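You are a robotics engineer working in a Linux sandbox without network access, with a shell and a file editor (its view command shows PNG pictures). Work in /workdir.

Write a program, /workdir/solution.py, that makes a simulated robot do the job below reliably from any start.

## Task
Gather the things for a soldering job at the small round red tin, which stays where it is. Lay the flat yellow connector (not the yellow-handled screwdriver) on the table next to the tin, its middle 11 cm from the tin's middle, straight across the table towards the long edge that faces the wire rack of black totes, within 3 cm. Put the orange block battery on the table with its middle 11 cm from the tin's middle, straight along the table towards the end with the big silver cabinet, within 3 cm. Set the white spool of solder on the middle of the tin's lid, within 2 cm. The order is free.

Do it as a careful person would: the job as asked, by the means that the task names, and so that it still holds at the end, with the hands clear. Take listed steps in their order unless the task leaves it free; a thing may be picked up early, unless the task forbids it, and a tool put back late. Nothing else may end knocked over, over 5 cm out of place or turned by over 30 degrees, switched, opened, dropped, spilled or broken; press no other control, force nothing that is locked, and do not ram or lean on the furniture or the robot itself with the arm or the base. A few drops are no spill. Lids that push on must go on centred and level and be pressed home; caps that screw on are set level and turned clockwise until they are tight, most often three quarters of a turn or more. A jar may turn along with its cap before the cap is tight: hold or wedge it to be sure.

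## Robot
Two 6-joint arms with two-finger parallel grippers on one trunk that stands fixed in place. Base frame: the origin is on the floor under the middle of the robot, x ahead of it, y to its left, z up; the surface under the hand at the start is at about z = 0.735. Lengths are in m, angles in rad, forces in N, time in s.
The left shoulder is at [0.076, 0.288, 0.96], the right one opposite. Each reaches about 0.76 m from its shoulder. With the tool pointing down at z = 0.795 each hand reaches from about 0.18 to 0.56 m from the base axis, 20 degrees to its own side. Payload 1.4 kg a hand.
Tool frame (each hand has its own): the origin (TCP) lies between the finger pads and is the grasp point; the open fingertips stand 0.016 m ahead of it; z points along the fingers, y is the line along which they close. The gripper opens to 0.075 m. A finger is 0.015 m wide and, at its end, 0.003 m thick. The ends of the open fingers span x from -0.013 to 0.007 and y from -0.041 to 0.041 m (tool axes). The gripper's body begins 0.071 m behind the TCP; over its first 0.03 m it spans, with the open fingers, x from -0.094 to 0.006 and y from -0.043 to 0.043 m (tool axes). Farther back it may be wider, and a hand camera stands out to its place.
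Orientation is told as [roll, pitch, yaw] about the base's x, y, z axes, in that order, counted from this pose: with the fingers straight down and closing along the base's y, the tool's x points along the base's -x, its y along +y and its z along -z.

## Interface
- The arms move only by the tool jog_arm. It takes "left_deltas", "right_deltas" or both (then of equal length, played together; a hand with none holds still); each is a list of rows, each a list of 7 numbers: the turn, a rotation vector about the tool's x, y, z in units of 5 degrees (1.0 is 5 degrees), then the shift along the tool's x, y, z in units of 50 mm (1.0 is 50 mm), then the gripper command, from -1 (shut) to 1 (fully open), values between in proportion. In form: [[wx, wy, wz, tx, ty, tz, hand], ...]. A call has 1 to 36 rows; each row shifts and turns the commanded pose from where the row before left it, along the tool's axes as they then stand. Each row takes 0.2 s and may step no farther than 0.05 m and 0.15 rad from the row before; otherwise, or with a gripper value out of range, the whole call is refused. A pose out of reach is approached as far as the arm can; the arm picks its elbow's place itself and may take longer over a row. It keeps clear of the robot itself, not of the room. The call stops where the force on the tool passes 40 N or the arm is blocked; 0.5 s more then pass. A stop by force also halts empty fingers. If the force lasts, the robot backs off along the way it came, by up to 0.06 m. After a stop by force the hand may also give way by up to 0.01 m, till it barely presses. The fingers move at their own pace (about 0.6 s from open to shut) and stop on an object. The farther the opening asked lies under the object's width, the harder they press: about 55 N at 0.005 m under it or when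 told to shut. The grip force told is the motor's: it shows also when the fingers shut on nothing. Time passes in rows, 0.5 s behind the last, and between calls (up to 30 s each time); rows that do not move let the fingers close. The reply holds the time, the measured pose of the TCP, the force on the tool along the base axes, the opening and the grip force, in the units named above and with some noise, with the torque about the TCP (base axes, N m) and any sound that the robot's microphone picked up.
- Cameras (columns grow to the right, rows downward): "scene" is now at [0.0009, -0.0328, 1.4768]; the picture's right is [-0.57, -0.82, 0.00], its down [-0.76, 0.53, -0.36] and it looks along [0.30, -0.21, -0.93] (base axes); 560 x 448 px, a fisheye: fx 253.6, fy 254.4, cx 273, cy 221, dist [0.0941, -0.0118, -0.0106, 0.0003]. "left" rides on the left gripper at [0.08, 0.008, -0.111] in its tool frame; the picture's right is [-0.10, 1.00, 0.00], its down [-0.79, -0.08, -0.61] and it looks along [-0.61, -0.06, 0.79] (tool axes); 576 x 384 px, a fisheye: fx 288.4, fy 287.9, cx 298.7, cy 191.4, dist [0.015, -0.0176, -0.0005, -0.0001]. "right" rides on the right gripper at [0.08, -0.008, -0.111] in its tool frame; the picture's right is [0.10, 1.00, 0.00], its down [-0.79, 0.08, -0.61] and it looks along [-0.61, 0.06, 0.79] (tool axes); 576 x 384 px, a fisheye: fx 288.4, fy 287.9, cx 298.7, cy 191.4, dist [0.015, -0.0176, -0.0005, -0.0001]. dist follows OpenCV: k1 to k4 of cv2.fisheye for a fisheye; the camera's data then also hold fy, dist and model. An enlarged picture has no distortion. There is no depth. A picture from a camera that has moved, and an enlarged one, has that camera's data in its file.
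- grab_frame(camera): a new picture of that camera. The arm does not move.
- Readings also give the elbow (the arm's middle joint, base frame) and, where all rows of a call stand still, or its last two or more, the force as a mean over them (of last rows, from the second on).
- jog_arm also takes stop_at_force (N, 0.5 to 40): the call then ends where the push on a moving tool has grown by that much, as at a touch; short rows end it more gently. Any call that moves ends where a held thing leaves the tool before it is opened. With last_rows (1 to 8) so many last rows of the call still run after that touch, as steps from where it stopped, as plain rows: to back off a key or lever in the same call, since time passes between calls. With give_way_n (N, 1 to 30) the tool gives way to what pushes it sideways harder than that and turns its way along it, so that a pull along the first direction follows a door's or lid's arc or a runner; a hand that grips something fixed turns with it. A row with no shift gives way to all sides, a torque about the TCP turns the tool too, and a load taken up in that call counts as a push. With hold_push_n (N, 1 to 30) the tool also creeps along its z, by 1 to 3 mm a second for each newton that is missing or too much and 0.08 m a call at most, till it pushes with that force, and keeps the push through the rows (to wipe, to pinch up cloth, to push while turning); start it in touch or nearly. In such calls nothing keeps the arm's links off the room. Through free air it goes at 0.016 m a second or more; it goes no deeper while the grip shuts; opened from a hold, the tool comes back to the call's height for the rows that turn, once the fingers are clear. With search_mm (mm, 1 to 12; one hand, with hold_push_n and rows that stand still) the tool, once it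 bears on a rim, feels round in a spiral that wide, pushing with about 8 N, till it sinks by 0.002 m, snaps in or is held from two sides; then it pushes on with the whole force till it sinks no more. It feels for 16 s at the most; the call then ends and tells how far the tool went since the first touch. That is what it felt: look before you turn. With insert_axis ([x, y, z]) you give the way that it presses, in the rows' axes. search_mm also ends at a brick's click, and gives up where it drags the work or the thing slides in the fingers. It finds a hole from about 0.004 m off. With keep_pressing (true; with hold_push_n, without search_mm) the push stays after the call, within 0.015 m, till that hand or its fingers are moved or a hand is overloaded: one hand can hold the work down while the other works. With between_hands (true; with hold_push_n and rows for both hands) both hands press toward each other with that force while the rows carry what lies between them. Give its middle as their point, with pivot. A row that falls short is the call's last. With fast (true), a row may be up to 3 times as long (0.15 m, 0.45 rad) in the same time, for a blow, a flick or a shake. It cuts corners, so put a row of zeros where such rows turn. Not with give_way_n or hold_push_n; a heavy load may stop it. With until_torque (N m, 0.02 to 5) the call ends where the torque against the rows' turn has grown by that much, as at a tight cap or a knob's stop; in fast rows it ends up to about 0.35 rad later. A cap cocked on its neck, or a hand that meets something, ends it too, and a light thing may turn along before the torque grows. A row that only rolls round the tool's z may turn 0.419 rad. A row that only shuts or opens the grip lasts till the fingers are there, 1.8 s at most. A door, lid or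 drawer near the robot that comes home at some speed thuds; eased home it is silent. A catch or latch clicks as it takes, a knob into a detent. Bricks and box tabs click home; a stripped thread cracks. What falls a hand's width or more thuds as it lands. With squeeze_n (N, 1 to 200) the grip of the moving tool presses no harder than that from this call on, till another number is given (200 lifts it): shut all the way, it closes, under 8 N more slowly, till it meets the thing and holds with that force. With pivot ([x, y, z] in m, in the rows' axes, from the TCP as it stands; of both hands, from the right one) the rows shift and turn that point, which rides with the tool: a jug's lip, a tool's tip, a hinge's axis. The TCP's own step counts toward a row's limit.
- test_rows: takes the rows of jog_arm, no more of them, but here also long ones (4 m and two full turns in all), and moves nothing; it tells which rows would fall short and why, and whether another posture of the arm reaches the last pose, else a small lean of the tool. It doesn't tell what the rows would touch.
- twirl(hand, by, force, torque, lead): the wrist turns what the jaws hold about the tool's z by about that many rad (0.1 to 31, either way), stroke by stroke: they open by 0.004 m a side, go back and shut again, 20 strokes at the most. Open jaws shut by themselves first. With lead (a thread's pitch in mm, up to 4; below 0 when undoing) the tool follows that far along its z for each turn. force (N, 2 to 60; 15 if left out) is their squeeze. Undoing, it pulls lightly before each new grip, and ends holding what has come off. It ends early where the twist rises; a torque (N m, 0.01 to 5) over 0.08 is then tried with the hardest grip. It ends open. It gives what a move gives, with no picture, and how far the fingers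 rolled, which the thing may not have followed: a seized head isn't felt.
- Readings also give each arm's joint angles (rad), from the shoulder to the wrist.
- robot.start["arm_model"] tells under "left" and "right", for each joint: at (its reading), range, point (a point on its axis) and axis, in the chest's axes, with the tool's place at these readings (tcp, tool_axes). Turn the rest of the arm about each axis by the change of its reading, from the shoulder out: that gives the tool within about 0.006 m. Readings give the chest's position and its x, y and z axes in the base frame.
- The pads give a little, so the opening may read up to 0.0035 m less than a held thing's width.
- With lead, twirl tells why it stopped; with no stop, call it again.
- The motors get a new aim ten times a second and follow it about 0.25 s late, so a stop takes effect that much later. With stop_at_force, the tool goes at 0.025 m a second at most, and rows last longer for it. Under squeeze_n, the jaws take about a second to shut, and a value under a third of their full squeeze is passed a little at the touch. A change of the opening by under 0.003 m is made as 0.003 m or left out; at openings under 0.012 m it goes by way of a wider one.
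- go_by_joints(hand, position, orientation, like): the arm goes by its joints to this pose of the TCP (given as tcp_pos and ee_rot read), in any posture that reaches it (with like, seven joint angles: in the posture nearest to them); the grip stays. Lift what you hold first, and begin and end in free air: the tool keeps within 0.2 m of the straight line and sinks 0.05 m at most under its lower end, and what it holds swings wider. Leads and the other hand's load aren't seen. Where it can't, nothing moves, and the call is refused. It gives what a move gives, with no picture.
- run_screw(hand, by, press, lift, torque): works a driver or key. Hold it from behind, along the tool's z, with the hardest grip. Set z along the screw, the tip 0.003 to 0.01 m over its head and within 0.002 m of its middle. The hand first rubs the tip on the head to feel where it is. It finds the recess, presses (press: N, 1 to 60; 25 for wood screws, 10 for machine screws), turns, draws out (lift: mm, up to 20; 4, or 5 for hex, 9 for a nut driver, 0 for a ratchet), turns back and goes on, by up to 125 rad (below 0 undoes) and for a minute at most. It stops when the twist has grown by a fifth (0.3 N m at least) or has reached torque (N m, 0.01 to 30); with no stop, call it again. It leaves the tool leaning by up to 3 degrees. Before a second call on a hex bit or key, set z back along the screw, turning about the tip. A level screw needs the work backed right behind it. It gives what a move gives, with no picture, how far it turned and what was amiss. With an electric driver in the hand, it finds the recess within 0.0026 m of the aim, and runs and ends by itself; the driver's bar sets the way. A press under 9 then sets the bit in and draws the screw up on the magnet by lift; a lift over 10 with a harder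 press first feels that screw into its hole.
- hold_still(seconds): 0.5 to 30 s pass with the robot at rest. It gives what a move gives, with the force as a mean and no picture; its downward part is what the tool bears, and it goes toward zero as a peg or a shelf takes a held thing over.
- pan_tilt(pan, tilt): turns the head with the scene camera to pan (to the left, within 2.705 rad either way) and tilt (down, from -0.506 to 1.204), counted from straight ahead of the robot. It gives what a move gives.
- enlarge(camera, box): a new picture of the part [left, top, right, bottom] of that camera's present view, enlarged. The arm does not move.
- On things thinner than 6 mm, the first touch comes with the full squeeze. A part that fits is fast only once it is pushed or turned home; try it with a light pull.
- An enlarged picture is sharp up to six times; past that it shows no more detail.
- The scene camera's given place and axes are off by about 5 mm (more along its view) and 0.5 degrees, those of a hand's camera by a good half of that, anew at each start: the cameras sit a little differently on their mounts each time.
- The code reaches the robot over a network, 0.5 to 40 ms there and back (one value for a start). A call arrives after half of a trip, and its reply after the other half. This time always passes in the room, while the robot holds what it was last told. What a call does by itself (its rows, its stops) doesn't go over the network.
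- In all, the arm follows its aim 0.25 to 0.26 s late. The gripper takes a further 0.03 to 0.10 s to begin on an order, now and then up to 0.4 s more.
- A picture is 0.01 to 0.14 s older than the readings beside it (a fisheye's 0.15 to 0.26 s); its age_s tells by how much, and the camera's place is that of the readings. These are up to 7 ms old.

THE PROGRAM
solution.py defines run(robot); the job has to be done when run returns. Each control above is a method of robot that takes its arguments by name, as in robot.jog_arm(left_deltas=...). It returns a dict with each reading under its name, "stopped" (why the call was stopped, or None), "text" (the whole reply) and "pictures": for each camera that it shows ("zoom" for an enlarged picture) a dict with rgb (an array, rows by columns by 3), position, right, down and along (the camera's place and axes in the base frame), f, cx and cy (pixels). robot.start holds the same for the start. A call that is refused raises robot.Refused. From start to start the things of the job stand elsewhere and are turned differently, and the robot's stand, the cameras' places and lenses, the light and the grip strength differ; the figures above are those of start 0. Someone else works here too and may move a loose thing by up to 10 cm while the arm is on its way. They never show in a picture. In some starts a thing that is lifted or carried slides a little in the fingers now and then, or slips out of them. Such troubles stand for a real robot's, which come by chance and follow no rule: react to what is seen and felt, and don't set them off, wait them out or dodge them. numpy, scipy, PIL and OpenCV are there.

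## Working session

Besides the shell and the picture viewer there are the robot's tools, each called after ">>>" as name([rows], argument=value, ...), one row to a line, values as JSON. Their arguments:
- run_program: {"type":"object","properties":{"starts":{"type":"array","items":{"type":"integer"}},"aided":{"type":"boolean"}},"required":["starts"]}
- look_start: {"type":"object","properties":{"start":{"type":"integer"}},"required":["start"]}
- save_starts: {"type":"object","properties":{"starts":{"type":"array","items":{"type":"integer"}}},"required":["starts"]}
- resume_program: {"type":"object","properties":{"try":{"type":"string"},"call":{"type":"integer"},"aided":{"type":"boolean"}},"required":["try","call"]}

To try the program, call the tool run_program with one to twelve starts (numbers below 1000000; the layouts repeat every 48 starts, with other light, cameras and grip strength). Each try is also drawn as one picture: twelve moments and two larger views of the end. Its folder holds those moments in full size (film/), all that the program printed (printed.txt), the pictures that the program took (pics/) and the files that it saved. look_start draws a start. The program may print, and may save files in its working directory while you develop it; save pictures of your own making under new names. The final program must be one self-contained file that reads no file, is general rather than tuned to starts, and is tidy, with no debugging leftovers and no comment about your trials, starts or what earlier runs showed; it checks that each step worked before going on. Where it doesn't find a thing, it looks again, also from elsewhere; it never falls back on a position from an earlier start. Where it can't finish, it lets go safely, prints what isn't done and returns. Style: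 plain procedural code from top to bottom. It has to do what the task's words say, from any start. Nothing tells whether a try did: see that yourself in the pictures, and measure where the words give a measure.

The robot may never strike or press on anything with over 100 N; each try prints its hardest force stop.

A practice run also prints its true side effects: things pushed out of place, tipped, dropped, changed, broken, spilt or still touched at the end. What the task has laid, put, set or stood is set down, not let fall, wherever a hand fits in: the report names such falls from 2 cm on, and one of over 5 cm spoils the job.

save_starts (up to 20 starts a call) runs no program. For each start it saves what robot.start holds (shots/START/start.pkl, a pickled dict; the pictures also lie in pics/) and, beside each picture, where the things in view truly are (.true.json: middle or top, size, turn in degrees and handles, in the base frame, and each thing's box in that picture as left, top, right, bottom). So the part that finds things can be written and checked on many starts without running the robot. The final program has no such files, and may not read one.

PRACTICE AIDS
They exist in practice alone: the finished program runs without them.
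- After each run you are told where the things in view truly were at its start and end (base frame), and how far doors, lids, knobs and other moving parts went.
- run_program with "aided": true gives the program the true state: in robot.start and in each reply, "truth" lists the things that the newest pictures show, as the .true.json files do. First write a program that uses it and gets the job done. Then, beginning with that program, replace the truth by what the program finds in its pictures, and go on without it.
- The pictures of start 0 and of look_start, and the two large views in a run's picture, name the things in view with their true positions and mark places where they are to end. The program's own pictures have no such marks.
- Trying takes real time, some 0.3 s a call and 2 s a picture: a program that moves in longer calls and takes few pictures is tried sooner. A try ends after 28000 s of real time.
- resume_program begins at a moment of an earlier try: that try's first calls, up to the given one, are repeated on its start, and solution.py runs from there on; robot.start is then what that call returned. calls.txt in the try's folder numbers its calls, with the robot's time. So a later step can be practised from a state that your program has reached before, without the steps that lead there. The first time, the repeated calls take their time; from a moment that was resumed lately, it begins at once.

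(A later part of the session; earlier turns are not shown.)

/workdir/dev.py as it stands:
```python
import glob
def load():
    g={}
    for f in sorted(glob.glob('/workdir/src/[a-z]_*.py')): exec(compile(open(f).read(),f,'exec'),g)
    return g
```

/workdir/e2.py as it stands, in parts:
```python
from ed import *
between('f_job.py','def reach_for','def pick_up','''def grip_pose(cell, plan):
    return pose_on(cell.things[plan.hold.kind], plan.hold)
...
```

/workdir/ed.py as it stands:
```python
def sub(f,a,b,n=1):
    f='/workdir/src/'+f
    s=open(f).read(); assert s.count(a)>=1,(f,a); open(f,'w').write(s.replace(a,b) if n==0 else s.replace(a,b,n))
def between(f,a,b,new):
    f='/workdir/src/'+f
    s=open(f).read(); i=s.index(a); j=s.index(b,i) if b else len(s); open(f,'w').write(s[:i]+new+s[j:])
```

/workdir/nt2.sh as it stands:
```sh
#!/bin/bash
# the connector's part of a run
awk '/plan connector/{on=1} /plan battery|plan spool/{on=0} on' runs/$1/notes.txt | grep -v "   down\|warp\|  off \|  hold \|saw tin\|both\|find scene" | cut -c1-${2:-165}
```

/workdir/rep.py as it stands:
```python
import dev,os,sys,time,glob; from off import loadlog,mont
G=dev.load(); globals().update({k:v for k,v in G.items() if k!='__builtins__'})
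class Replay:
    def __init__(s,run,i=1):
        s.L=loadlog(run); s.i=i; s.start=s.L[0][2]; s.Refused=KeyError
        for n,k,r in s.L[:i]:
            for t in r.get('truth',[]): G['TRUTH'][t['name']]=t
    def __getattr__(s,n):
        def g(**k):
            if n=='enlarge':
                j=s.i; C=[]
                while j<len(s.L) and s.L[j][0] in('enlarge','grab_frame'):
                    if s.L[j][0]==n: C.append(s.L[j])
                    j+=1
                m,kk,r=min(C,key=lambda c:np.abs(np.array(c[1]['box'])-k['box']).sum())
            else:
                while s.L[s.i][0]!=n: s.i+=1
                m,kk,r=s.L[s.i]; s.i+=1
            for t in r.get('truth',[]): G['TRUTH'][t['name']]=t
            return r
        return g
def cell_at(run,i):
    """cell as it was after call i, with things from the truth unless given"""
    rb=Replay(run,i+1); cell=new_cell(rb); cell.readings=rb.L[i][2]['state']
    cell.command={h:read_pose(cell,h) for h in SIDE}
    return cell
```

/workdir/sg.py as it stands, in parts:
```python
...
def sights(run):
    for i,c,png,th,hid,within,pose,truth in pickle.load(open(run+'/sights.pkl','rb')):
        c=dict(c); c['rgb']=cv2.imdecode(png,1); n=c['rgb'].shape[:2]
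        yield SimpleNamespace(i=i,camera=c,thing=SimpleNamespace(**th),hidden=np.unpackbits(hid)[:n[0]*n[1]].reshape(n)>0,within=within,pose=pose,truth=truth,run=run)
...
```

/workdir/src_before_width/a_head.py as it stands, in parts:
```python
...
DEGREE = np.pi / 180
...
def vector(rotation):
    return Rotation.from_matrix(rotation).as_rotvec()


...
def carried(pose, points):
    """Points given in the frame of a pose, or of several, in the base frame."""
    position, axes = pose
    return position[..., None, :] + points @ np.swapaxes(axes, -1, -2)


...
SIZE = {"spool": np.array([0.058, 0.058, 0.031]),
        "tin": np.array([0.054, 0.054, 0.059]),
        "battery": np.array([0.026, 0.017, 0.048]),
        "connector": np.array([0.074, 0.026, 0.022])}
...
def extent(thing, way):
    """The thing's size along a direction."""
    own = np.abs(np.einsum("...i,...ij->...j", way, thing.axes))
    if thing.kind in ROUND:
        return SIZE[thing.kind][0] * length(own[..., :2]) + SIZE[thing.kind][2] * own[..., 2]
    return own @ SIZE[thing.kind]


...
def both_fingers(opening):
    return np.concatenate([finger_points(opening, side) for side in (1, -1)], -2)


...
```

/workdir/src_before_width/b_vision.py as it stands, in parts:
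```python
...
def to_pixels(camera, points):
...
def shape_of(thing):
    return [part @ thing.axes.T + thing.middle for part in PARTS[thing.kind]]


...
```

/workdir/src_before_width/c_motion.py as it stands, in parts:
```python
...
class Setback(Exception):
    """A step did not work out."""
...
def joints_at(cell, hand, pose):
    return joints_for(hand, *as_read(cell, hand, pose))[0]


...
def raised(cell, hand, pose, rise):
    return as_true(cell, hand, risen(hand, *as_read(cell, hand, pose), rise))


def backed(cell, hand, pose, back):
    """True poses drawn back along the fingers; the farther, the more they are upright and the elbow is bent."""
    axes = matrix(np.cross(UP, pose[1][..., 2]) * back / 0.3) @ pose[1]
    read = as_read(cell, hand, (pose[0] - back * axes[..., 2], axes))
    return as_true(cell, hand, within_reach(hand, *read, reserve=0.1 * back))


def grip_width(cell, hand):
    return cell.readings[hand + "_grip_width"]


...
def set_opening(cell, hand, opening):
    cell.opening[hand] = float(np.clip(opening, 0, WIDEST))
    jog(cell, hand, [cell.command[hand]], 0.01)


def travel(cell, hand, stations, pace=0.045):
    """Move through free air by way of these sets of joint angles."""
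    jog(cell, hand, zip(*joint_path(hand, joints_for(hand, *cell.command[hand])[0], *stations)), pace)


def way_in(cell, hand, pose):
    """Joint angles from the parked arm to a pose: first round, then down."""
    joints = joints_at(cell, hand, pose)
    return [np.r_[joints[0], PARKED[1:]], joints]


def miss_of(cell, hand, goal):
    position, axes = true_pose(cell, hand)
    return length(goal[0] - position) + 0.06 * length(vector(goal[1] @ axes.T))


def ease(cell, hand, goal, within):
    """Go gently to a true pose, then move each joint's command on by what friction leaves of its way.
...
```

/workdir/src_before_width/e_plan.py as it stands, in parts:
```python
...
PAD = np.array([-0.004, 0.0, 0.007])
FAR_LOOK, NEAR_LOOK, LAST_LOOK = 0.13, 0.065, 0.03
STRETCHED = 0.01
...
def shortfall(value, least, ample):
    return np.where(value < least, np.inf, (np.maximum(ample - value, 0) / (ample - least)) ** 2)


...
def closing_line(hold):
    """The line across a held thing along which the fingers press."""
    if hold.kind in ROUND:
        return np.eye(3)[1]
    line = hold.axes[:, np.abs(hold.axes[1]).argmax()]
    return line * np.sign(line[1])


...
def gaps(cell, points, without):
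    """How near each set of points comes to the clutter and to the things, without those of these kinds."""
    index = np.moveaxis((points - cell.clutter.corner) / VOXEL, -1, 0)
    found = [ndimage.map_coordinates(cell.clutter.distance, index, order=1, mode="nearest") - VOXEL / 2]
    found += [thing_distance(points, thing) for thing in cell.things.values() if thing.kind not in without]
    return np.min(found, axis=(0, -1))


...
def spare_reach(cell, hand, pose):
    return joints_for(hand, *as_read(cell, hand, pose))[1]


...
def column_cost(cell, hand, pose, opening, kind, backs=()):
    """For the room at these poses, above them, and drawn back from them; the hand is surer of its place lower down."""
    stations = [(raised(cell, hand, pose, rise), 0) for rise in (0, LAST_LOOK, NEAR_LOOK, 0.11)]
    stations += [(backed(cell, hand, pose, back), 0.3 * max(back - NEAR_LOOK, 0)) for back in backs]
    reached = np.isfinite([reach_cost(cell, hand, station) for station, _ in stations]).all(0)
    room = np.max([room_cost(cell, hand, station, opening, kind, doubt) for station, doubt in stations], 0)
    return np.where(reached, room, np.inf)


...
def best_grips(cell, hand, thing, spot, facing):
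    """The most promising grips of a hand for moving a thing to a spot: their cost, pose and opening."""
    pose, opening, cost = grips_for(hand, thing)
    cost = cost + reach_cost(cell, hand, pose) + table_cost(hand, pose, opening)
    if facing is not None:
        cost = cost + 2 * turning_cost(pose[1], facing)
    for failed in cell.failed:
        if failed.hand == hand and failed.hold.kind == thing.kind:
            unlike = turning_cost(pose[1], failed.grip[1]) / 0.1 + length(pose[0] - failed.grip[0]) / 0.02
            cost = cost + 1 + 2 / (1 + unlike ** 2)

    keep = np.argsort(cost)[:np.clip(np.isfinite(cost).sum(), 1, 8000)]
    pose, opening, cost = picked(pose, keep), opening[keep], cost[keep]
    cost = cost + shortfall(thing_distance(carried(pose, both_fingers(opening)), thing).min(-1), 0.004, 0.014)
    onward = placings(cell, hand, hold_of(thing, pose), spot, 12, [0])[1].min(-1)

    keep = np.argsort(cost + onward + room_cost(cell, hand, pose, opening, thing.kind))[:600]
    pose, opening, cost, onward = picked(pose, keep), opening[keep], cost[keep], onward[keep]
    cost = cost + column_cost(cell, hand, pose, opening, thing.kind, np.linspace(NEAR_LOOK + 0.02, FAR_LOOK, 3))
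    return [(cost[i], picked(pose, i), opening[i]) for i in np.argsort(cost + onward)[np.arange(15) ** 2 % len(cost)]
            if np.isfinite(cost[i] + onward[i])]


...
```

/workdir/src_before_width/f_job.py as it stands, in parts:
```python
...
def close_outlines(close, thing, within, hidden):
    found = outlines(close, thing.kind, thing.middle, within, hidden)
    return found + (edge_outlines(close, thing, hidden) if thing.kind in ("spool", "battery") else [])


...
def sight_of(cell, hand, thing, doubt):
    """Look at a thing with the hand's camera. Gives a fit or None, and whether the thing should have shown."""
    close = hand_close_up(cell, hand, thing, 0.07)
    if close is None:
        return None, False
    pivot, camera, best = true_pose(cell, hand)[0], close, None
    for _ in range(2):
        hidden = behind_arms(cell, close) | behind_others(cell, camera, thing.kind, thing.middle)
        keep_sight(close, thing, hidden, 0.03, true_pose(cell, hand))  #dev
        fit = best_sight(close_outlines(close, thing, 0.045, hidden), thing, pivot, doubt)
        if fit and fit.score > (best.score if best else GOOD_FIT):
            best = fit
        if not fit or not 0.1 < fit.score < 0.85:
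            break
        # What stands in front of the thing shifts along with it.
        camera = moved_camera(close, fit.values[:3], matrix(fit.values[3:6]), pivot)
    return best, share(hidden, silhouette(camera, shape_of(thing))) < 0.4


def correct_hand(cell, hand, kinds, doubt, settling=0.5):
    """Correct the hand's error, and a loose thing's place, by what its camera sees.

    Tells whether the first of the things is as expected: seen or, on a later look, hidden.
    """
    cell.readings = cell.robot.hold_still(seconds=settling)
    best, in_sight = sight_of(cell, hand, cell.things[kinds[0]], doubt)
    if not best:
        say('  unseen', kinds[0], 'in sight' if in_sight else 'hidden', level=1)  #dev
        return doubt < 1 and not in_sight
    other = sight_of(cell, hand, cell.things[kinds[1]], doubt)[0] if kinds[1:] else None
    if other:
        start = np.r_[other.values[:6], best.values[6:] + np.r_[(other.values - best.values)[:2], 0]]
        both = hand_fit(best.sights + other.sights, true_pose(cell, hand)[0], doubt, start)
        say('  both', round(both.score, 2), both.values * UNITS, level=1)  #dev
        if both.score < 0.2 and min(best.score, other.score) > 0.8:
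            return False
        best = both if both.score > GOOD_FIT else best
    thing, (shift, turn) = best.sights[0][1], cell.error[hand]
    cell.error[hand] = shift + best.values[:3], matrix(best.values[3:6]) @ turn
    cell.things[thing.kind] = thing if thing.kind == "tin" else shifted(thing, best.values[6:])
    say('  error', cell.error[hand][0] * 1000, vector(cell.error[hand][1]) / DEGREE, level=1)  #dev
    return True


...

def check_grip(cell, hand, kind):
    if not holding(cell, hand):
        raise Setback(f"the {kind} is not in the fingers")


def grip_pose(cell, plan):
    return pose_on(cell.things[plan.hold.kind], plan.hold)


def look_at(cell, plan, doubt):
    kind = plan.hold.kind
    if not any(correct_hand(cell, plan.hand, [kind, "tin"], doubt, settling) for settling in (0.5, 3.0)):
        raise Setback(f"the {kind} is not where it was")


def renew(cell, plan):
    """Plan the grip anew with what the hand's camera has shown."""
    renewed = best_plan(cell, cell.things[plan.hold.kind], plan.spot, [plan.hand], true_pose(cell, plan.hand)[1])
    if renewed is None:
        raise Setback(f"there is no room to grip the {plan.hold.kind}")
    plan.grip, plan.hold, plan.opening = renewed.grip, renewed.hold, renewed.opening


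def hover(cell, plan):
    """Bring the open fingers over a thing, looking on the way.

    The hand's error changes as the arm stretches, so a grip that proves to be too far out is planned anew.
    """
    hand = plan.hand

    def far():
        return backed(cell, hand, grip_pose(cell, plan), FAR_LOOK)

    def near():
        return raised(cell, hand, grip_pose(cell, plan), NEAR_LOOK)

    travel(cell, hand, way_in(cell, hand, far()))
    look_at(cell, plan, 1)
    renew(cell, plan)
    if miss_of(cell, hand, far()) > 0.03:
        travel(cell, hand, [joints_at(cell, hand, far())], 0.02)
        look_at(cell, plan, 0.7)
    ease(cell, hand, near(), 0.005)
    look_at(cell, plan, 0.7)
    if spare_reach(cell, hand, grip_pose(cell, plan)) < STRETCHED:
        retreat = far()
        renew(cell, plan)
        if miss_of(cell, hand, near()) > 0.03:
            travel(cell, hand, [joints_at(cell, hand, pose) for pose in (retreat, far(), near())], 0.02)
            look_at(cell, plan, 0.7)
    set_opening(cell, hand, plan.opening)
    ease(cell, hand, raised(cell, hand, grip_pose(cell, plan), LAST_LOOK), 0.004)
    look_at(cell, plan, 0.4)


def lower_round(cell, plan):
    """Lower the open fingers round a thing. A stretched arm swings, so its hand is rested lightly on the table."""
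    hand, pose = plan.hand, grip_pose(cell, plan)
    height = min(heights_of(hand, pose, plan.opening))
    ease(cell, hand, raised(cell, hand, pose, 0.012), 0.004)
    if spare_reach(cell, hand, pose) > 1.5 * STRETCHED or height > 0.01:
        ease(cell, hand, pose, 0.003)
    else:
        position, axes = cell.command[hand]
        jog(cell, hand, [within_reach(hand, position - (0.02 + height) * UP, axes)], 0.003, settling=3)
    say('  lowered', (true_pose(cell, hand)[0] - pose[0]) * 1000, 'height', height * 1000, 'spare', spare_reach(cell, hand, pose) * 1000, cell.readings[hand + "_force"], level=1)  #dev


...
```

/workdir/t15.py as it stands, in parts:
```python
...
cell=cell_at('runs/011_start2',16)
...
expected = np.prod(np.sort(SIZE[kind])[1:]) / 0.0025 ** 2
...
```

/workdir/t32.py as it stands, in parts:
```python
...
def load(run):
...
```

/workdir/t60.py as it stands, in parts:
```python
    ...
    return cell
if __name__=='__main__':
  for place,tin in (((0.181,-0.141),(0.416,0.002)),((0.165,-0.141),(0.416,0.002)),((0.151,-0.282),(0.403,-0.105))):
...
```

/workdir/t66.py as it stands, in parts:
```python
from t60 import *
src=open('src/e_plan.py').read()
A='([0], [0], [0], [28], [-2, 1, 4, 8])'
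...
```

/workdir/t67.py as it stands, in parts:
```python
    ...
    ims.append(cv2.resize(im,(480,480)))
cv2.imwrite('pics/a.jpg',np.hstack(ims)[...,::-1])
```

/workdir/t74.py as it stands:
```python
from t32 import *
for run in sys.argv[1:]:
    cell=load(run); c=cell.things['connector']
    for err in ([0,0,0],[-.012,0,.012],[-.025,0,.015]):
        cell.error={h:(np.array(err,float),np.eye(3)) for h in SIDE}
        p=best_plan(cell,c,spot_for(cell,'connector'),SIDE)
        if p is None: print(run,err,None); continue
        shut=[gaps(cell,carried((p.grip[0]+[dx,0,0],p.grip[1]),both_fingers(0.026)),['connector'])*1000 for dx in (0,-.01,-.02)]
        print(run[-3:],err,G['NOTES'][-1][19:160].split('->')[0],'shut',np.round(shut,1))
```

```bash
cd /workdir && for r in 044_start150 045_start196 045_start220 049_start198 056_start198 060_start292 064_start316 065_start294; do echo == $r; ./nt2.sh $r 150 | grep "saw conn\|unseen conn\| grip \|lowered\|held at\|SETB\|STOP" | awk '/held at/{n++} n<3' | cut -c1-150; done; ls runs | grep -E "start(4|6|28|52|54|76|100|124|148|150|172|196|198|220|244|246|268|292|294|316)$" | tr '\n' ' '
```

```text
== 044_start150
[114]   saw connector (0.65, 'colour', array([-2.6,  4.5, 17.2,  2.8, -3.8,  0.7,  0.5, -0.9,  0.8]))
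[114]   saw connector (0.55, 'colour', array([-4.5,  7.1, 14.8,  2. , -4.9,  0.6,  1.5, -0.8,  1.4]))
[117]   saw connector (0.6, 'colour', array([-3.8, -0.4, -1.2,  0.1, -0.7,  0.1,  0.8,  0.1,  0.2]))
[117]   saw connector (0.63, 'colour', array([-3.8, -0.4, -1.2,  0.1, -0.7,  0.1,  0.8,  0.1,  0.2]))
[120]   saw connector (0.45, 'colour', array([-9.6, -1.6,  5.2,  0.4,  0.5,  0. ,  2. ,  0.3, -0.1]))
[120]   saw connector (0.45, 'colour', array([-9.6, -1.6,  5.2,  0.4,  0.5,  0. ,  2. ,  0.3, -0.1]))
[123]   saw connector (0.42, 'colour', array([-3. , -0.6,  2.9,  0.3, -0. , -0.1,  0.6,  0.1,  0.7]))
[123]   saw connector (0.38, 'colour', array([-3. , -0.6,  2.9,  0.3, -0. , -0.1,  0.6,  0.1,  0.7]))
[123]   unseen connector hidden
[128]   saw connector
[128]   unseen connector hidden
[131]   lowered [ 1.4  0.6 -4.2] height 3.8163916471489756e-14 spare 8.358763615629595 [ 0.3 -1.6  1.9]
[132]   grip 0.0257 55.7
[135]   held at [710.3 -61.7 753.9] yaw -13   0.4
[140]   held at [528.2 -89.3 850.5] yaw 64   0.76
== 045_start196
[109]   saw connector (1.0, 'colour', array([ 8.2,  3.6,  6.2,  0.4, -1.4,  0.6, -1.7, -0.7, -2.6]))
[112]   saw connector (0.6, 'colour', array([-2.4, -1.6, -0.3, -0.4,  0. , -0.1,  0.5,  0.4,  0.1]))
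[112]   saw connector (0.7, 'colour', array([-2.2, -1.6, -0.2, -0.6,  0.1, -0.1,  0.4,  0.3,  0.1]))
[116]   saw connector (-0.0, 'colour', array([ 0., -0., -0., -0.,  0., -0., -0.,  0.,  0.]))
[116]   unseen connector hidden
[119]   lowered [4.  1.7 1.7] height 1.0408340855860843e-14 spare 6.233514104029392 [-5.2 -2.8  4.6]
[120]   grip 0.0252 57.6
[123]   held at [718.1 -41.5 749. ] yaw -17   0.4
[128]   held at [522.4 -93.7 865.6] yaw 64   0.76
== 045_start220
[111]   saw connector (0.72, 'colour', array([-5.2,  2. ,  0.6, -0.7, -0.8,  0.4,  1.3,  1. , -2.4]))
[111]   saw connector (0.73, 'colour', array([-5.4,  0.3,  0.9, -0.6, -0.7,  0.6,  1.1,  0. , -2.3]))
[114]   saw connector (0.33, 'colour', array([-1.7, -4.3, -0.6, -0.1,  0.9,  0. ,  0.3,  0.9, -0.5]))
[114]   saw connector (0.49, 'colour', array([-1.7, -4.2, -0.5, -0.2,  1. ,  0. ,  0.4,  0.9, -0.6]))
[118]   saw connector
[118]   unseen connector hidden
[120]   lowered [ 1.4  0.9 -1.4] height -6.938893903907228e-15 spare 6.873437626369494 [-1.3 -0.1  1.5]
[121]   grip 0.0253 54.7
[124]   held at [704.2 -43.  760. ] yaw -17   0.4
[128]   held at [ 514.3 -104.9  830.2] yaw 0   0.4
== 049_start198
[117]   saw connector (0.52, 'colour', array([ 5.4, 11. , 15.8,  3. , -4.5,  1.1, -1.1, -2. ,  1.7]))
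[117]   saw connector (0.52, 'colour', array([ 4.2, 11.3, 14.1,  2.6, -5.3,  1.3, -0.3, -2.3,  2.1]))
[120]   saw connector (0.61, 'colour', array([-0.7, -0.3, -2.2, -0.2, -0.3,  0. ,  0.3,  0.7, -0.1]))
[120]   saw connector (0.64, 'colour', array([-0.7, -0.3, -2.2, -0.2, -0.3,  0. ,  0.3,  0.7, -0.1]))
[123]   saw connector (0.47, 'colour', array([-8.9, -0.3,  8. ,  0.1,  1.2,  0.1,  2.1,  0.8, -0.3]))
[123]   saw connector (0.42, 'colour', array([-8.9, -0.3,  8. ,  0.1,  1.2,  0.1,  2.1,  0.8, -0.3]))
[128]   saw connector
[128]   unseen connector hidden
[130]   lowered [ 1.8 -0.  -0.4] height 3.9898639947466563e-14 spare 6.861280023258143 [-2.1 -1.1  1.7]
[131]   grip 0.0258 55.9
[134]   held at [716.2 -52.7 753.7] yaw -13   0.4
[139]   held at [524.8 -77.9 853.1] yaw 69   0.75
== 056_start198
[117]   saw connector (0.53, 'colour', array([ 6.5, 11.6, 15.9,  2.8, -4.2,  0.9, -1.1, -1.7,  1.4]))
[117]   saw connector (0.54, 'colour', array([ 3.7, 11. , 13.6,  2.6, -5.4,  1.3, -0.8, -2.3,  2.1]))
[120]   saw connector (0.76, 'colour', array([ 0.7,  0.3, -1.1, -0. , -0.2, -0.3, -0.1,  0.4, -0.2]))
[120]   saw connector (0.77, 'colour', array([ 1.2, -0.5, -0.5,  0. , -0. , -0.1,  0. ,  0.1, -0.1]))
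[124]   saw connector (0.71, 'colour', array([-10.8,  -1.1,   8.2,   0.1,   0.3,  -0.1,   2.2,   0.3,   0.4]))
[124]   saw connector (0.59, 'colour', array([-10.3,  -0.5,   8.2,   0.1,   0.3,   0. ,   2.3,   1. ,   0.1]))
[128]   saw connector
[128]   unseen connector hidden
[130]   lowered [ 4.2  1.4 -3.7] height -2.949029909160572e-14 spare 6.338847249544921 [6.4 3.1 0.9]
[131]   grip 0.0258 55.4
[134]   held at [718.2 -51.9 760.9] yaw -12   0.4
[139]   held at [529.4 -78.2 850.3] yaw 62   0.75
== 060_start292
[161]   saw connector (1.0, 'colour', array([ 7.8,  6. ,  3.1,  0.2, -1.2,  0.9, -1.6, -1.2, -1.7]))
[164]   saw connector (0.54, 'colour', array([-2.3, -0.3,  1.2, -0.3,  0.1, -0. ,  0.5,  0.1,  0.1]))
[164]   saw connector (0.55, 'colour', array([-2.3, -0.3,  1.2, -0.3,  0.1, -0. ,  0.5,  0.1,  0.1]))
[168]   saw connector
[168]   unseen connector hidden
[170]   lowered [0.5 0.1 0.2] height 2.6020852139652106e-15 spare 6.261652763670078 [-8.6 -3.4  4.4]
[171]   grip 0.0252 58.2
[174]   held at [716.8 -39.7 756.6] yaw -16   0.4
[179]   held at [525.  -95.4 860.4] yaw 64   0.74
== 064_start316
[113]   saw connector (1.0, 'colour', array([ 2.7,  4.1,  6.5,  0. , -0.9,  0.9,  0.2, -0.7, -1.7]))
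[116]   saw connector (0.69, 'colour', array([-4.1, -1.5,  2.5, -0.4,  0.8,  0.1,  1.3,  0.8, -0.7]))
[116]   saw connector (0.72, 'colour', array([-4.6, -2. ,  2.6, -0.4,  0.8,  0.1,  1. ,  0.4, -0.7]))
[121]   saw connector
[121]   unseen connector hidden
[123]   lowered [ 2.9 -0.8  6.5] height -1.3010426069826053e-14 spare 8.568361161492067 [-4.9 -2.5  3.8]
[124]   grip 0.0252 54.2
[127]   held at [698.6 -43.9 749.8] yaw -17   0.4
[132]   held at [ 518.5 -101.1  861.5] yaw 26   0.66
== 065_start294
[116]   saw connector (0.81, 'colour', array([ 0.8,  3.2, 14.7,  2.6, -4.2,  0.4, -0.2, -0.7,  0.5]))
[116]   saw connector (0.6, 'colour', array([-1.8,  4.3, 12.7,  2.1, -5.3,  0.6,  0.4, -0.9,  1.3]))
[119]   saw connector (0.51, 'colour', array([-10.7,  -2.2,   7.8,   0.2,   0.8,  -0.1,   2.2,   0.9,  -0.1]))
[119]   saw connector (0.44, 'colour', array([-10.7,  -2.2,   7.8,   0.2,   0.8,  -0.1,   2.2,   0.9,  -0.1]))
[123]   saw connector (-1.91, 'colour', array([  0.9,  -6.9, -24.3,  -1. ,  -1.1,  -0.2,  -0.2,   1.4,  -0.4]))
[123]   unseen connector hidden
[125]   lowered [ 2.9  0.  -1.6] height 5.898059818321144e-14 spare 6.959370888578786 [-1.4 -0.9  2.8]
[126]   grip 0.0257 55.8
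[129]   held at [706.5 -62.6 755.5] yaw -14   0.4
[134]   held at [517.6 -87.8 851.2] yaw 69   0.74
012_start4 012_start6 013_start4 015_start52 015_start54 016_start54 017_start54 018_start54 019_start54 020_start54 020_start76 021_start76 022_start76 023_start54 027_start52 027_start54 027_start76 028_start54 029_start54 030_start100 030_start124 030_start54 033_start172 037_start172 038_start124 038_start150 039_start150 040_start150 041_start150 044_start150 045_start196 045_start220 046_start150 049_start198 050_start198 051_start198 051_start246 055_start198 056_start198 057_start198 058_start198 059_start198 060_start292 062_start100 064_start316 065_start294 
```

```bash
cd /workdir && sed -n 66,135p src/z_dev.py; python - <<'E'
import pickle
from rep import *
S=pickle.load(open('runs/065_start342/sights.pkl','rb'))
for i,s in enumerate(S): print(i,type(s),[type(x).__name__ for x in s] if isinstance(s,(list,tuple)) else s.keys(), [x.kind for x in s if hasattr(x,'kind')])
E
```

```text
def draw_fit(sights):
    for ol, th in sights:
        sc = match(ol, th); key = (len(LOG), th.kind)
        if FITS and FITS[-1][0] == key:
            if FITS[-1][1] >= sc:
                continue
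            FITS.pop()
        im = ol.camera['rgb'].copy(); im[ol.hidden] = im[ol.hidden] * .7 + np.array([0, 0, 70])
        for part in shape_of(th):
            cv2.polylines(im, [cv2.convexHull(to_pixels(ol.camera, part).round().astype(np.int32))], True, (255, 0, 255), 1)
        for p in to_pixels(ol.camera, ol.camera['position'] + ol.rim):
            cv2.circle(im, tuple(map(int, p.round())), 2, (0, 255, 0), -1)
        im = cv2.resize(im, (320, 320), interpolation=cv2.INTER_AREA)
        cv2.putText(im, f'{len(LOG)} {sc:.2f}', (5, 20), 0, .6, (255, 255, 0), 2)
        FITS.append((key, sc, im))


SIGHTS = []


def keep_sight(camera, thing, hidden, within, pose):
    c = {k: v for k, v in camera.items() if k != 'rgb'}
    SIGHTS.append((len(LOG), c, cv2.imencode('.png', camera['rgb'])[1], vars(thing).copy(), np.packbits(hidden), within, pose, dict(TRUTH)))


def save_fits():
    pickle.dump(SIGHTS, open('sights.pkl', 'wb'))
    if FITS:
        o = np.zeros((320 * ((len(FITS) + 5) // 6), 320 * 6, 3), np.uint8)
        for k, f in enumerate(FITS):
            o[k // 6 * 320:k // 6 * 320 + 320, k % 6 * 320:k % 6 * 320 + 320] = f[2]
        cv2.imwrite('fits.jpg', o[..., ::-1])


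class Log:
    def __init__(s, robot):
        s.r = robot; s.start = robot.start; s.Refused = robot.Refused
        s.keep('start', {}, robot.start)

    def keep(s, n, k, r):
        for t in r.get('truth', []) or []:
            TRUTH[t['name']] = t
        r = dict(r); r['pictures'] = {c: {a: b for a, b in p.items() if a != 'rgb'} for c, p in (r.get('pictures') or {}).items()}
        LOG.append((n, k, r))

    def __getattr__(s, n):
        f = getattr(s.r, n)

        def g(**k):
            r = f(**k); s.keep(n, k, r)
            return r
        return g


plain_run = globals().get('run')


def run(robot):
    try:
        plain_run(Log(robot))
    except Exception:
        NOTES.append(traceback.format_exc()); print(traceback.format_exc()[-900:])
    finally:
        save_fits()
        pickle.dump(LOG, open('log.pkl', 'wb'))
        open('notes.txt', 'w').write('\n'.join(NOTES) + '\n')


def truths():
    return ' '.join(f"{k[:4]} {np.array(TRUTH[n]['centre']) * 1000} {TRUTH[n]['yaw']}" for k, n in NAME.items() if n in TRUTH and k in ('connector', 'spool'))
0 <class 'tuple'> ['int', 'dict', 'ndarray', 'dict', 'ndarray', 'float', 'tuple', 'dict'] []
1 <class 'tuple'> ['int', 'dict', 'ndarray', 'dict', 'ndarray', 'float', 'tuple', 'dict'] []
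2 <class 'tuple'> ['int', 'dict', 'ndarray', 'dict', 'ndarray', 'float', 'tuple', 'dict'] []
3 <class 'tuple'> ['int', 'dict', 'ndarray', 'dict', 'ndarray', 'float', 'tuple', 'dict'] []
4 <class 'tuple'> ['int', 'dict', 'ndarray', 'dict', 'ndarray', 'float', 'tuple', 'dict'] []
5 <class 'tuple'> ['int', 'dict', 'ndarray', 'dict', 'ndarray', 'float', 'tuple', 'dict'] []
6 <class 'tuple'> ['int', 'dict', 'ndarray', 'dict', 'ndarray', 'float', 'tuple', 'dict'] []
7 <class 'tuple'> ['int', 'dict', 'ndarray', 'dict', 'ndarray', 'float', 'tuple', 'dict'] []
8 <class 'tuple'> ['int', 'dict', 'ndarray', 'dict', 'ndarray', 'float', 'tuple', 'dict'] []
9 <class 'tuple'> ['int', 'dict', 'ndarray', 'dict', 'ndarray', 'float', 'tuple', 'dict'] []
10 <class 'tuple'> ['int', 'dict', 'ndarray', 'dict', 'ndarray', 'float', 'tuple', 'dict'] []
11 <class 'tuple'> ['int', 'dict', 'ndarray', 'dict', 'ndarray', 'float', 'tuple', 'dict'] []
12 <class 'tuple'> ['int', 'dict', 'ndarray', 'dict', 'ndarray', 'float', 'tuple', 'dict'] []
13 <class 'tuple'> ['int', 'dict', 'ndarray', 'dict', 'ndarray', 'float', 'tuple', 'dict'] []
14 <class 'tuple'> ['int', 'dict', 'ndarray', 'dict', 'ndarray', 'float', 'tuple', 'dict'] []
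15 <class 'tuple'> ['int', 'dict', 'ndarray', 'dict', 'ndarray', 'float', 'tuple', 'dict'] []
16 <class 'tuple'> ['int', 'dict', 'ndarray', 'dict', 'ndarray', 'float', 'tuple', 'dict'] []
17 <class 'tuple'> ['int', 'dict', 'ndarray', 'dict', 'ndarray', 'float', 'tuple', 'dict'] []
18 <class 'tuple'> ['int', 'dict', 'ndarray', 'dict', 'ndarray', 'float', 'tuple', 'dict'] []
19 <class 'tuple'> ['int', 'dict', 'ndarray', 'dict', 'ndarray', 'float', 'tuple', 'dict'] []
20 <class 'tuple'> ['int', 'dict', 'ndarray', 'dict', 'ndarray', 'float', 'tuple', 'dict'] []
21 <class 'tuple'> ['int', 'dict', 'ndarray', 'dict', 'ndarray', 'float', 'tuple', 'dict'] []
22 <class 'tuple'> ['int', 'dict', 'ndarray', 'dict', 'ndarray', 'float', 'tuple', 'dict'] []
23 <class 'tuple'> ['int', 'dict', 'ndarray', 'dict', 'ndarray', 'float', 'tuple', 'dict'] []
24 <class 'tuple'> ['int', 'dict', 'ndarray', 'dict', 'ndarray', 'float', 'tuple', 'dict'] []
25 <class 'tuple'> ['int', 'dict', 'ndarray', 'dict', 'ndarray', 'float', 'tuple', 'dict'] []
26 <class 'tuple'> ['int', 'dict', 'ndarray', 'dict', 'ndarray', 'float', 'tuple', 'dict'] []
27 <class 'tuple'> ['int', 'dict', 'ndarray', 'dict', 'ndarray', 'float', 'tuple', 'dict'] []
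28 <class 'tuple'> ['int', 'dict', 'ndarray', 'dict', 'ndarray', 'float', 'tuple', 'dict'] []
29 <class 'tuple'> ['int', 'dict', 'ndarray', 'dict', 'ndarray', 'float', 'tuple', 'dict'] []
30 <class 'tuple'> ['int', 'dict', 'ndarray', 'dict', 'ndarray', 'float', 'tuple', 'dict'] []
31 <class 'tuple'> ['int', 'dict', 'ndarray', 'dict', 'ndarray', 'float', 'tuple', 'dict'] []
32 <class 'tuple'> ['int', 'dict', 'ndarray', 'dict', 'ndarray', 'float', 'tuple', 'dict'] []
33 <class 'tuple'> ['int', 'dict', 'ndarray', 'dict', 'ndarray', 'float', 'tuple', 'dict'] []
34 <class 'tuple'> ['int', 'dict', 'ndarray', 'dict', 'ndarray', 'float', 'tuple', 'dict'] []
35 <class 'tuple'> ['int', 'dict', 'ndarray', 'dict', 'ndarray', 'float', 'tuple', 'dict'] []
36 <class 'tuple'> ['int', 'dict', 'ndarray', 'dict', 'ndarray', 'float', 'tuple', 'dict'] []
37 <class 'tuple'> ['int', 'dict', 'ndarray', 'dict', 'ndarray', 'float', 'tuple', 'dict'] []
38 <class 'tuple'> ['int', 'dict', 'ndarray', 'dict', 'ndarray', 'float', 'tuple', 'dict'] []
39 <class 'tuple'> ['int', 'dict', 'ndarray', 'dict', 'ndarray', 'float', 'tuple', 'dict'] []
40 <class 'tuple'> ['int', 'dict', 'ndarray', 'dict', 'ndarray', 'float', 'tuple', 'dict'] []
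41 <class 'tuple'> ['int', 'dict', 'ndarray', 'dict', 'ndarray', 'float', 'tuple', 'dict'] []
42 <class 'tuple'> ['int', 'dict', 'ndarray', 'dict', 'ndarray', 'float', 'tuple', 'dict'] []
43 <class 'tuple'> ['int', 'dict', 'ndarray', 'dict', 'ndarray', 'float', 'tuple', 'dict'] []
```

```bash
cd /workdir && cat > t75.py <<'E'
from rep import *
import pickle,sys
def sights(run,kind='connector'):
    for n,c,png,th,hid,within,pose,_ in pickle.load(open(f'runs/{run}/sights.pkl','rb')):
        if th['kind']==kind and within>0.025:
            c=dict(c,rgb=cv2.imdecode(png,1)); h,w=c['rgb'].shape[:2]
            yield n,c,SimpleNamespace(**th),np.unpackbits(hid)[:h*w].reshape(h,w)>0,pose
def draw(c,th,hid,ols=(),text=''):
    im=c['rgb'].copy(); im[hid]=im[hid]*.7+np.array([0,0,70])
    for part in shape_of(th): cv2.polylines(im,[cv2.convexHull(to_pixels(c,part).round().astype(np.int32))],True,(255,0,255),1)
    for ol in ols:
        for p in to_pixels(ol.camera,ol.camera['position']+ol.rim): cv2.circle(im,tuple(map(int,p.round())),2,(0,255,0),-1)
    im=cv2.resize(im,(460,460),interpolation=cv2.INTER_AREA); cv2.putText(im,text,(5,20),0,.6,(255,255,0),2); return im
def sheet(ims,per=4):
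    o=np.zeros((460*((len(ims)+per-1)//per),460*per,3),np.uint8)
    for k,im in enumerate(ims): o[k//per*460:k//per*460+460,k%per*460:k%per*460+460]=im
    cv2.imwrite('pics/a.jpg',o[...,::-1])
if __name__=='__main__':
    ims=[]
    for run in sys.argv[1:]:
        last=None;k=0
        for n,c,th,hid,pose in sights(run):
            if n!=last and k<4:
                ols=close_outlines(c,th,0.045,hid); ims.append(draw(c,th,hid,ols[:1],f'{run[-3:]} {n}')); k+=1
                print(run,n,c['position']*1000,th.middle*1000)
            last=n
    sheet(ims)
E
python t75.py 065_start342 056_start198
```

```text
065_start342 117 [478.8 -78.5 927.9] [695.7 -49.8 746. ]
065_start342 120 [467.4 -78.6 927.5] [697.6 -51.7 746. ]
065_start342 124 [544.  -61.3 828.5] [698.3 -50.8 746. ]
065_start342 129 [548.3 -58.7 791.9] [698.3 -50.8 746. ]
056_start198 117 [490.2 -91.  923. ] [723.5 -45.7 746. ]
056_start198 120 [485.7 -81.7 918.3] [722.7 -48.  746. ]
056_start198 124 [567.6 -57.6 826.3] [722.8 -47.9 746. ]
056_start198 128 [566.  -55.5 790.4] [725.  -47.6 746. ]
```

View /workdir/pics/a.jpg

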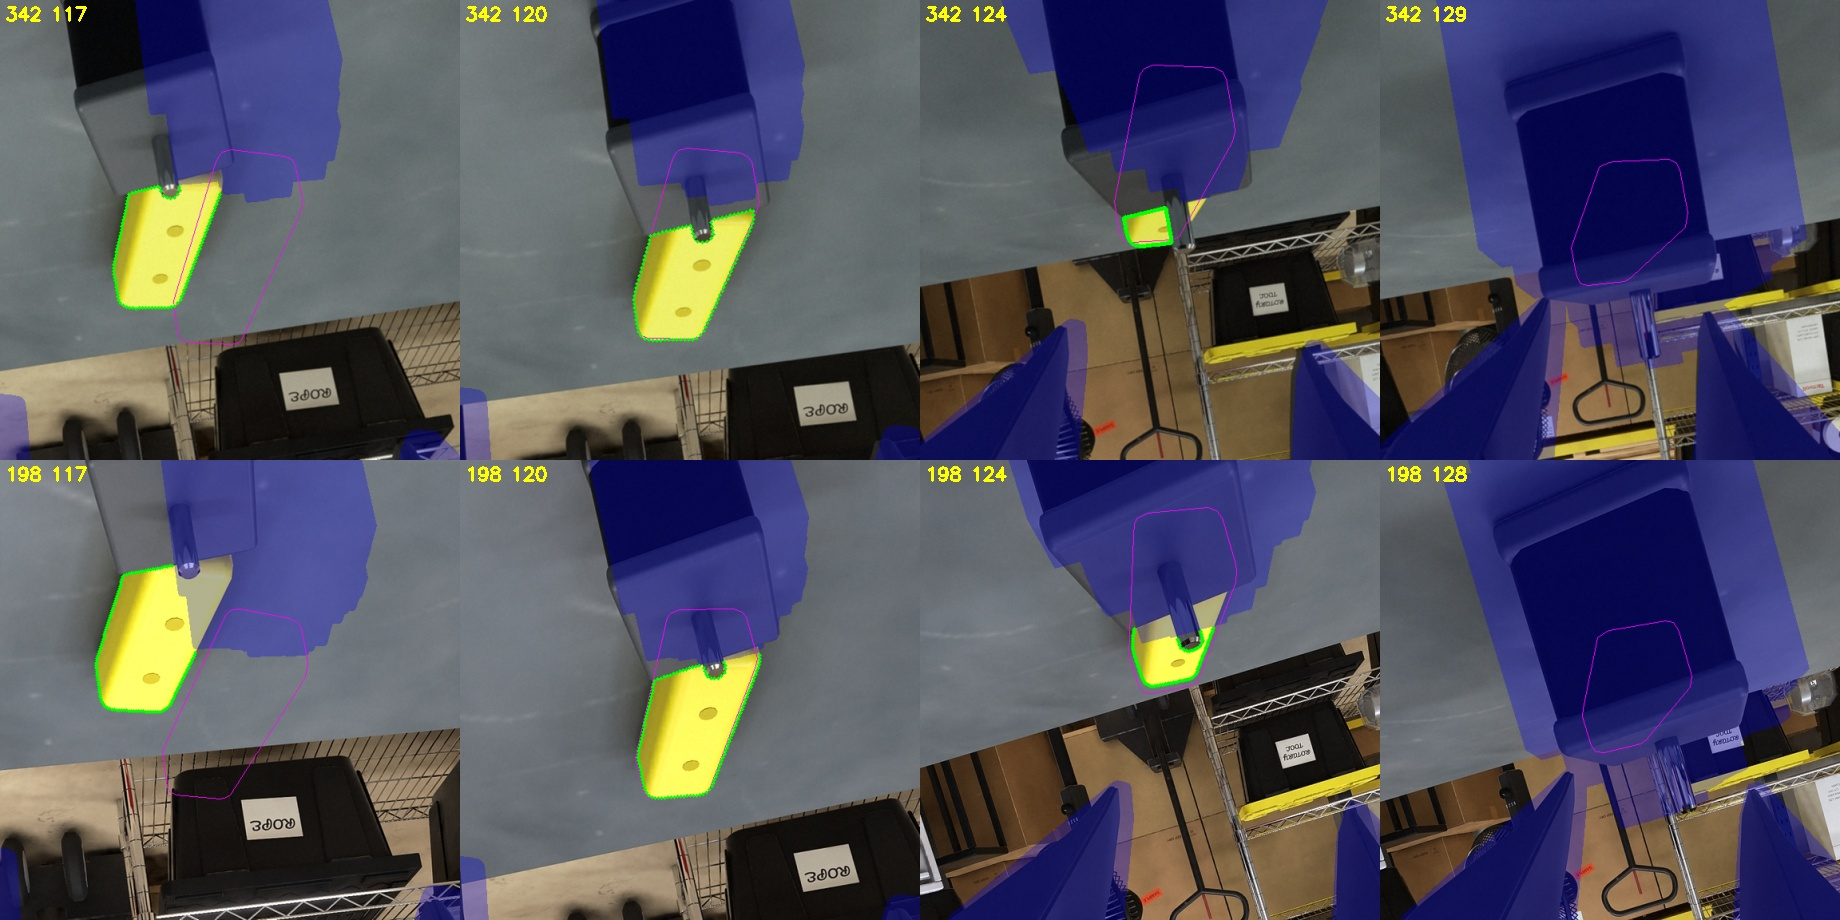

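```bash
cd /workdir && python - <<'E'
from ed import *
sub('e_plan.py','FAR_LOOK, NEAR_LOOK, LAST_LOOK = 0.13, 0.065, 0.03','FAR_LOOK, HIGH_LOOK, NEAR_LOOK, LAST_LOOK = 0.13, 0.11, 0.065, 0.03')
sub('e_plan.py','(0, LAST_LOOK, NEAR_LOOK, 0.11)]','(0, LAST_LOOK, NEAR_LOOK, HIGH_LOOK)]')
sub('e_plan.py','''    cost = cost + column_cost(cell, hand, pose, opening, thing.kind, np.linspace(NEAR_LOOK + 0.02, FAR_LOOK, 3))
''','''    shut = carried(pose, both_fingers(extent(thing, pose[1][..., 1])))
    cost = cost + 3 * shortfall(gaps(cell, shut, [thing.kind]), -0.004, 0.012)
    cost = cost + column_cost(cell, hand, pose, opening, thing.kind, np.linspace(NEAR_LOOK + 0.02, FAR_LOOK, 3))
''')
E
python build.py dev && python t74.py 065_start342 065_start294 064_start316 060_start292
```

```text
1800 lines
342 [0, 0, 0] right cost 5.8 (place 0.7) [693.  -50.1 756.5] head -2 tilt 48 bank 14 pad [5.  1.1 8.9] open 56 gaps [13.4 24.3 19.4] spare 12  shut [17.3 11.5  5.9]
342 [-0.012, 0, 0.012] right cost 7.1 (place 0.7) [687.9 -50.8 756. ] head 4 tilt 50 bank 14 pad [0.  0.  8.6] open 54 gaps [10.2 17.2 15.4] spare 9  shut [12.   7.   1.3]
342 [-0.025, 0, 0.015] right cost 11.1 (place 0.9) [687.8 -50.7 755.6] head 4 tilt 53 bank 14 pad [0.  0.  8.5] open 54 gaps [ 7.9 14.3  7.8] spare 5  shut [ 8.8  3.5 -1.3]
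294 [0, 0, 0] right cost 7.4 (place 0.7) [700.7 -57.8 756.6] head 4 tilt 48 bank 14 pad [-4.6 -1.5  9. ] open 57 gaps [10.6 19.8 19.5] spare 7  shut [14.   7.6  2.1]
294 [-0.012, 0, 0.012] right cost 10.2 (place 0.9) [691.  -58.4 757.1] head 4 tilt 50 bank 14 pad [-13.9  -4.5   9.7] open 63 gaps [ 6.3 16.2 16.5] spare 9  shut [ 6.9  1.4 -2.4]
294 [-0.025, 0, 0.015] right cost 15.6 (place 0.9) [686.1 -58.7 757.3] head 4 tilt 51 bank 14 pad [-18.6  -6.   10. ] open 66 gaps [ 3.8 13.6 13.1] spare 6  shut [ 3.2 -2.5 -2.5]
316 [0, 0, 0] right cost 8.7 (place 0.8) [695.6 -42.6 756.5] head 10 tilt 50 bank 14 pad [-4.1 -1.8  9. ] open 58 gaps [ 8.3 18.1 15.8] spare 10  shut [9.5 3.3 0.5]
316 [-0.012, 0, 0.012] right cost 12.4 (place 0.8) [691.1 -43.3 756.7] head 10 tilt 51 bank 14 pad [-8.3 -3.7  9.4] open 61 gaps [ 4.9 15.8 12.5] spare 7  shut [ 4.5 -1.1 -2.2]
316 [-0.025, 0, 0.015] right cost 18.4 (place 0.9) [686.6 -44.  756.9] head 10 tilt 52 bank 14 pad [-12.4  -5.5   9.8] open 65 gaps [ 3.  15.3  9.1] spare 4  shut [ 0.5 -0.2 -2.5]
292 [0, 0, 0] right cost 19.7 (place 0.8) [722.2 -51.2 759.4] head 4 tilt 54 bank 21 pad [ 9.3  3.  12.6] open 60 gaps [13.3  4.7  5.4] spare 7  shut [-2.  -0.2  0.6]
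292 [-0.012, 0, 0.012] right cost 22.1 (place 0.8) [702.2 -50.9 759.5] head -2 tilt 51 bank 21 pad [-10.1  -2.1  12.3] open 58 gaps [ 2.9  3.  13.1] spare 7  shut [ 0.2 -0.3 -2.2]
292 [-0.025, 0, 0.015] right cost 28.2 (place 1.1) [702.7 -52.5 759.1] head 4 tilt 56 bank 21 pad [-9.3 -3.  12.5] open 60 gaps [1.7 2.5 1.2] spare 5  shut [ 1.3 -2.5 -2.5]
```

```bash
cd /workdir && python - <<'E'
from ed import *
sub('e_plan.py','''    shut = carried(pose, both_fingers(extent(thing, pose[1][..., 1])))
    cost = cost + 3 * shortfall(gaps(cell, shut, [thing.kind]), -0.004, 0.012)
''','''    cost = cost + 3 * shortfall(gaps(cell, carried(pose, both_fingers(0.0)), [thing.kind]), -0.004, 0.012)
''')
sub('f_job.py','''    """Look at a thing with the hand's camera. Gives a fit or None, and whether the thing should have shown."""''',
'''    """Look at a thing with the hand's camera. Gives a fit or None, and whether the view of it should be clear."""''')
sub('f_job.py','''    Tells whether the first of the things is as expected: seen or, on a later look, hidden.
''','''    Tells how the first of the things shows: "clear", "hidden" (in large part), or None if it is not as expected.
''')
sub('f_job.py','''        return doubt < 1 and not in_sight
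''','''        return "hidden" if doubt < 1 and not in_sight else None
''')
sub('f_job.py','''            return False
        best = both''','''            return None
        best = both''')
sub('f_job.py','''vector(cell.error[hand][1]) / DEGREE, level=1)  #dev
    return True
''','''vector(cell.error[hand][1]) / DEGREE, in_sight, level=1)  #dev
    return "clear" if in_sight else "hidden"
''')
between('f_job.py','def look_at(','def renew(','''def look_at(cell, plan, doubt):
    """Correct the hand by the thing that it is to grip. Tells whether the view of it was clear."""
    for settling in 0.5, 3.0:
        view = correct_hand(cell, plan.hand, [plan.hold.kind, "tin"], doubt, settling)
        if view:
            return view == "clear"
    raise Setback(f"the {plan.hold.kind} is not where it was")


''')
between('f_job.py','def hover(','def lower_round(','''def hover(cell, plan):
    """Bring the open fingers over a thing, looking on the way, and from higher up where clutter hides it.

    The hand's error changes as the arm stretches, so a grip that proves to be too far out is planned anew.
    """
    hand = plan.hand

    def far():
        return backed(cell, hand, grip_pose(cell, plan), FAR_LOOK)

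    def over(rise):
        return raised(cell, hand, grip_pose(cell, plan), rise)

    travel(cell, hand, way_in(cell, hand, far()))
    look_at(cell, plan, 1)
    renew(cell, plan)
    if miss_of(cell, hand, far()) > 0.03:
        travel(cell, hand, [joints_at(cell, hand, far())], 0.02)
        look_at(cell, plan, 0.7)
    for rise in NEAR_LOOK, HIGH_LOOK:
        ease(cell, hand, over(rise), 0.005)
        if look_at(cell, plan, 0.7):
            break
    if spare_reach(cell, hand, grip_pose(cell, plan)) < STRETCHED:
        retreat = far()
        renew(cell, plan)
        if miss_of(cell, hand, over(rise)) > 0.03:
            travel(cell, hand, [joints_at(cell, hand, pose) for pose in (retreat, far(), over(rise))], 0.02)
            look_at(cell, plan, 0.7)
    set_opening(cell, hand, plan.opening)
    ease(cell, hand, over(LAST_LOOK), 0.004)
    look_at(cell, plan, 0.4)


''')
sub('f_job.py','''    check_grip(cell, hand, kind)
    under_plate =''','''    check_grip(cell, hand, kind)
    if not -0.008 < grip_width(cell, hand) - extent(plan.hold, closing_line(plan.hold)) < 0.003:
        set_opening(cell, hand, plan.opening)
        raise Setback(f"the fingers did not shut on the {kind} alone")
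    under_plate =''')
E
python build.py dev && python t74.py 065_start342 065_start294 064_start316 060_start292; cat t72.py
```

```text
1807 lines
342 [0, 0, 0] right cost 5.8 (place 0.7) [693.  -50.1 756.5] head -2 tilt 48 bank 14 pad [5.  1.1 8.9] open 56 gaps [13.4 24.3 19.4] spare 12  shut [17.3 11.5  5.9]
342 [-0.012, 0, 0.012] right cost 7.1 (place 0.7) [687.9 -50.8 756. ] head 4 tilt 50 bank 14 pad [0.  0.  8.6] open 54 gaps [10.2 17.2 15.4] spare 9  shut [12.   7.   1.3]
342 [-0.025, 0, 0.015] right cost 11.8 (place 0.9) [683.  -51.1 756.2] head 4 tilt 51 bank 14 pad [-4.6 -1.5  8.9] open 57 gaps [ 5.4 14.  12. ] spare 6  shut [ 8.7  3.5 -2.5]
294 [0, 0, 0] right cost 7.3 (place 0.9) [705.5 -56.6 755.8] head -2 tilt 51 bank 14 pad [0.  0.  8.5] open 54 gaps [ 9.5 18.  11.6] spare 10  shut [11.2  6.1  2.1]
294 [-0.012, 0, 0.012] right cost 10.6 (place 0.9) [691.  -58.4 757.1] head 4 tilt 50 bank 14 pad [-13.9  -4.5   9.7] open 63 gaps [ 6.3 16.2 16.5] spare 9  shut [ 6.9  1.4 -2.4]
294 [-0.025, 0, 0.015] right cost 16.4 (place 0.8) [690.9 -58.5 760.4] head 4 tilt 51 bank 21 pad [-13.9  -4.5  13.2] open 63 gaps [ 7.5 17.5 13.9] spare 7  shut [ 8.7  3.  -2.2]
316 [0, 0, 0] right cost 8.5 (place 0.7) [699.9 -41.  756. ] head 4 tilt 50 bank 14 pad [0.  0.  8.6] open 54 gaps [ 9.1 16.2 15.4] spare 6  shut [10.8  4.3 -1.9]
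316 [-0.012, 0, 0.012] right cost 12.8 (place 0.8) [691.1 -43.3 756.7] head 10 tilt 51 bank 14 pad [-8.3 -3.7  9.4] open 61 gaps [ 4.9 15.8 12.5] spare 7  shut [ 4.5 -1.1 -2.2]
316 [-0.025, 0, 0.015] right cost 19.2 (place 0.9) [686.6 -44.  756.9] head 10 tilt 52 bank 14 pad [-12.4  -5.5   9.8] open 65 gaps [ 3.  15.3  9.1] spare 4  shut [ 0.5 -0.2 -2.5]
292 [0, 0, 0] right cost 17.9 (place 0.7) [702.2 -51.  760. ] head -2 tilt 48 bank 21 pad [-10.1  -2.1  12.4] open 58 gaps [ 5.8  3.  20.3] spare 12  shut [ 0.5  2.1 -1.4]
292 [-0.012, 0, 0.012] right cost 20.4 (place 0.8) [702.2 -50.9 759.5] head -2 tilt 51 bank 21 pad [-10.1  -2.1  12.3] open 58 gaps [ 2.9  3.  13.1] spare 7  shut [ 0.2 -0.3 -2.2]
292 [-0.025, 0, 0.015] right cost 27.3 (place 1.1) [702.7 -52.5 759.1] head 4 tilt 56 bank 21 pad [-9.3 -3.  12.5] open 60 gaps [1.7 2.5 1.2] spare 5  shut [ 1.3 -2.5 -2.5]
import glob,re,numpy as np,collections
W=collections.defaultdict(list)
for f in sorted(glob.glob('runs/0[4-6]*/notes.txt')):
    run=f.split('/')[1]
    if int(run[:3])<44: continue
    L=open(f).read().splitlines(); kind=None
    for i,l in enumerate(L):
        m=re.search(r'  saw (connector|battery|spool)',l)
        if m: kind=m.group(1)
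        m=re.search(r'plan (\w+) (left|right) cost.*bank (-?\d+).*open (\d+)',l)
        if m: last={**globals().get('last',{}),m.group(1):l}
        m=re.search(r'  grip ([\d.]+)',l)
        if m and kind:
            held=[float(x.split()[-1]) for x in L[i:i+60] if 'held at' in x][:2]
            W[kind].append((float(m.group(1))*1000,run,held,last[kind][:120]))
for k,v in W.items():
    w=np.array([x[0] for x in v]); print(k,len(w),np.histogram(w,np.arange(0,62,1))[0].tolist())
    lo,hi={'connector':(21,26),'battery':(12,26),'spool':(41,58)}[k]
    for x in sorted(v):
        if not lo<x[0]<hi: print('  ',round(x[0],1),x[1],x[2],x[3])
    print(' both unseen:',[(round(x[0],1),x[1]) for x in v if x[2] and max(x[2])<=0.4])
```

```bash
cd /workdir && python - <<'E'
from ed import *
sub('f_job.py','''    if not -0.008 < grip_width(cell, hand) - extent(plan.hold, closing_line(plan.hold)) < 0.003:
''','''    if not any(size - 0.008 < grip_width(cell, hand) < size + 0.003 for size in SIZE[kind]):
''')
E
python build.py dev
```

```text
1807 lines
```

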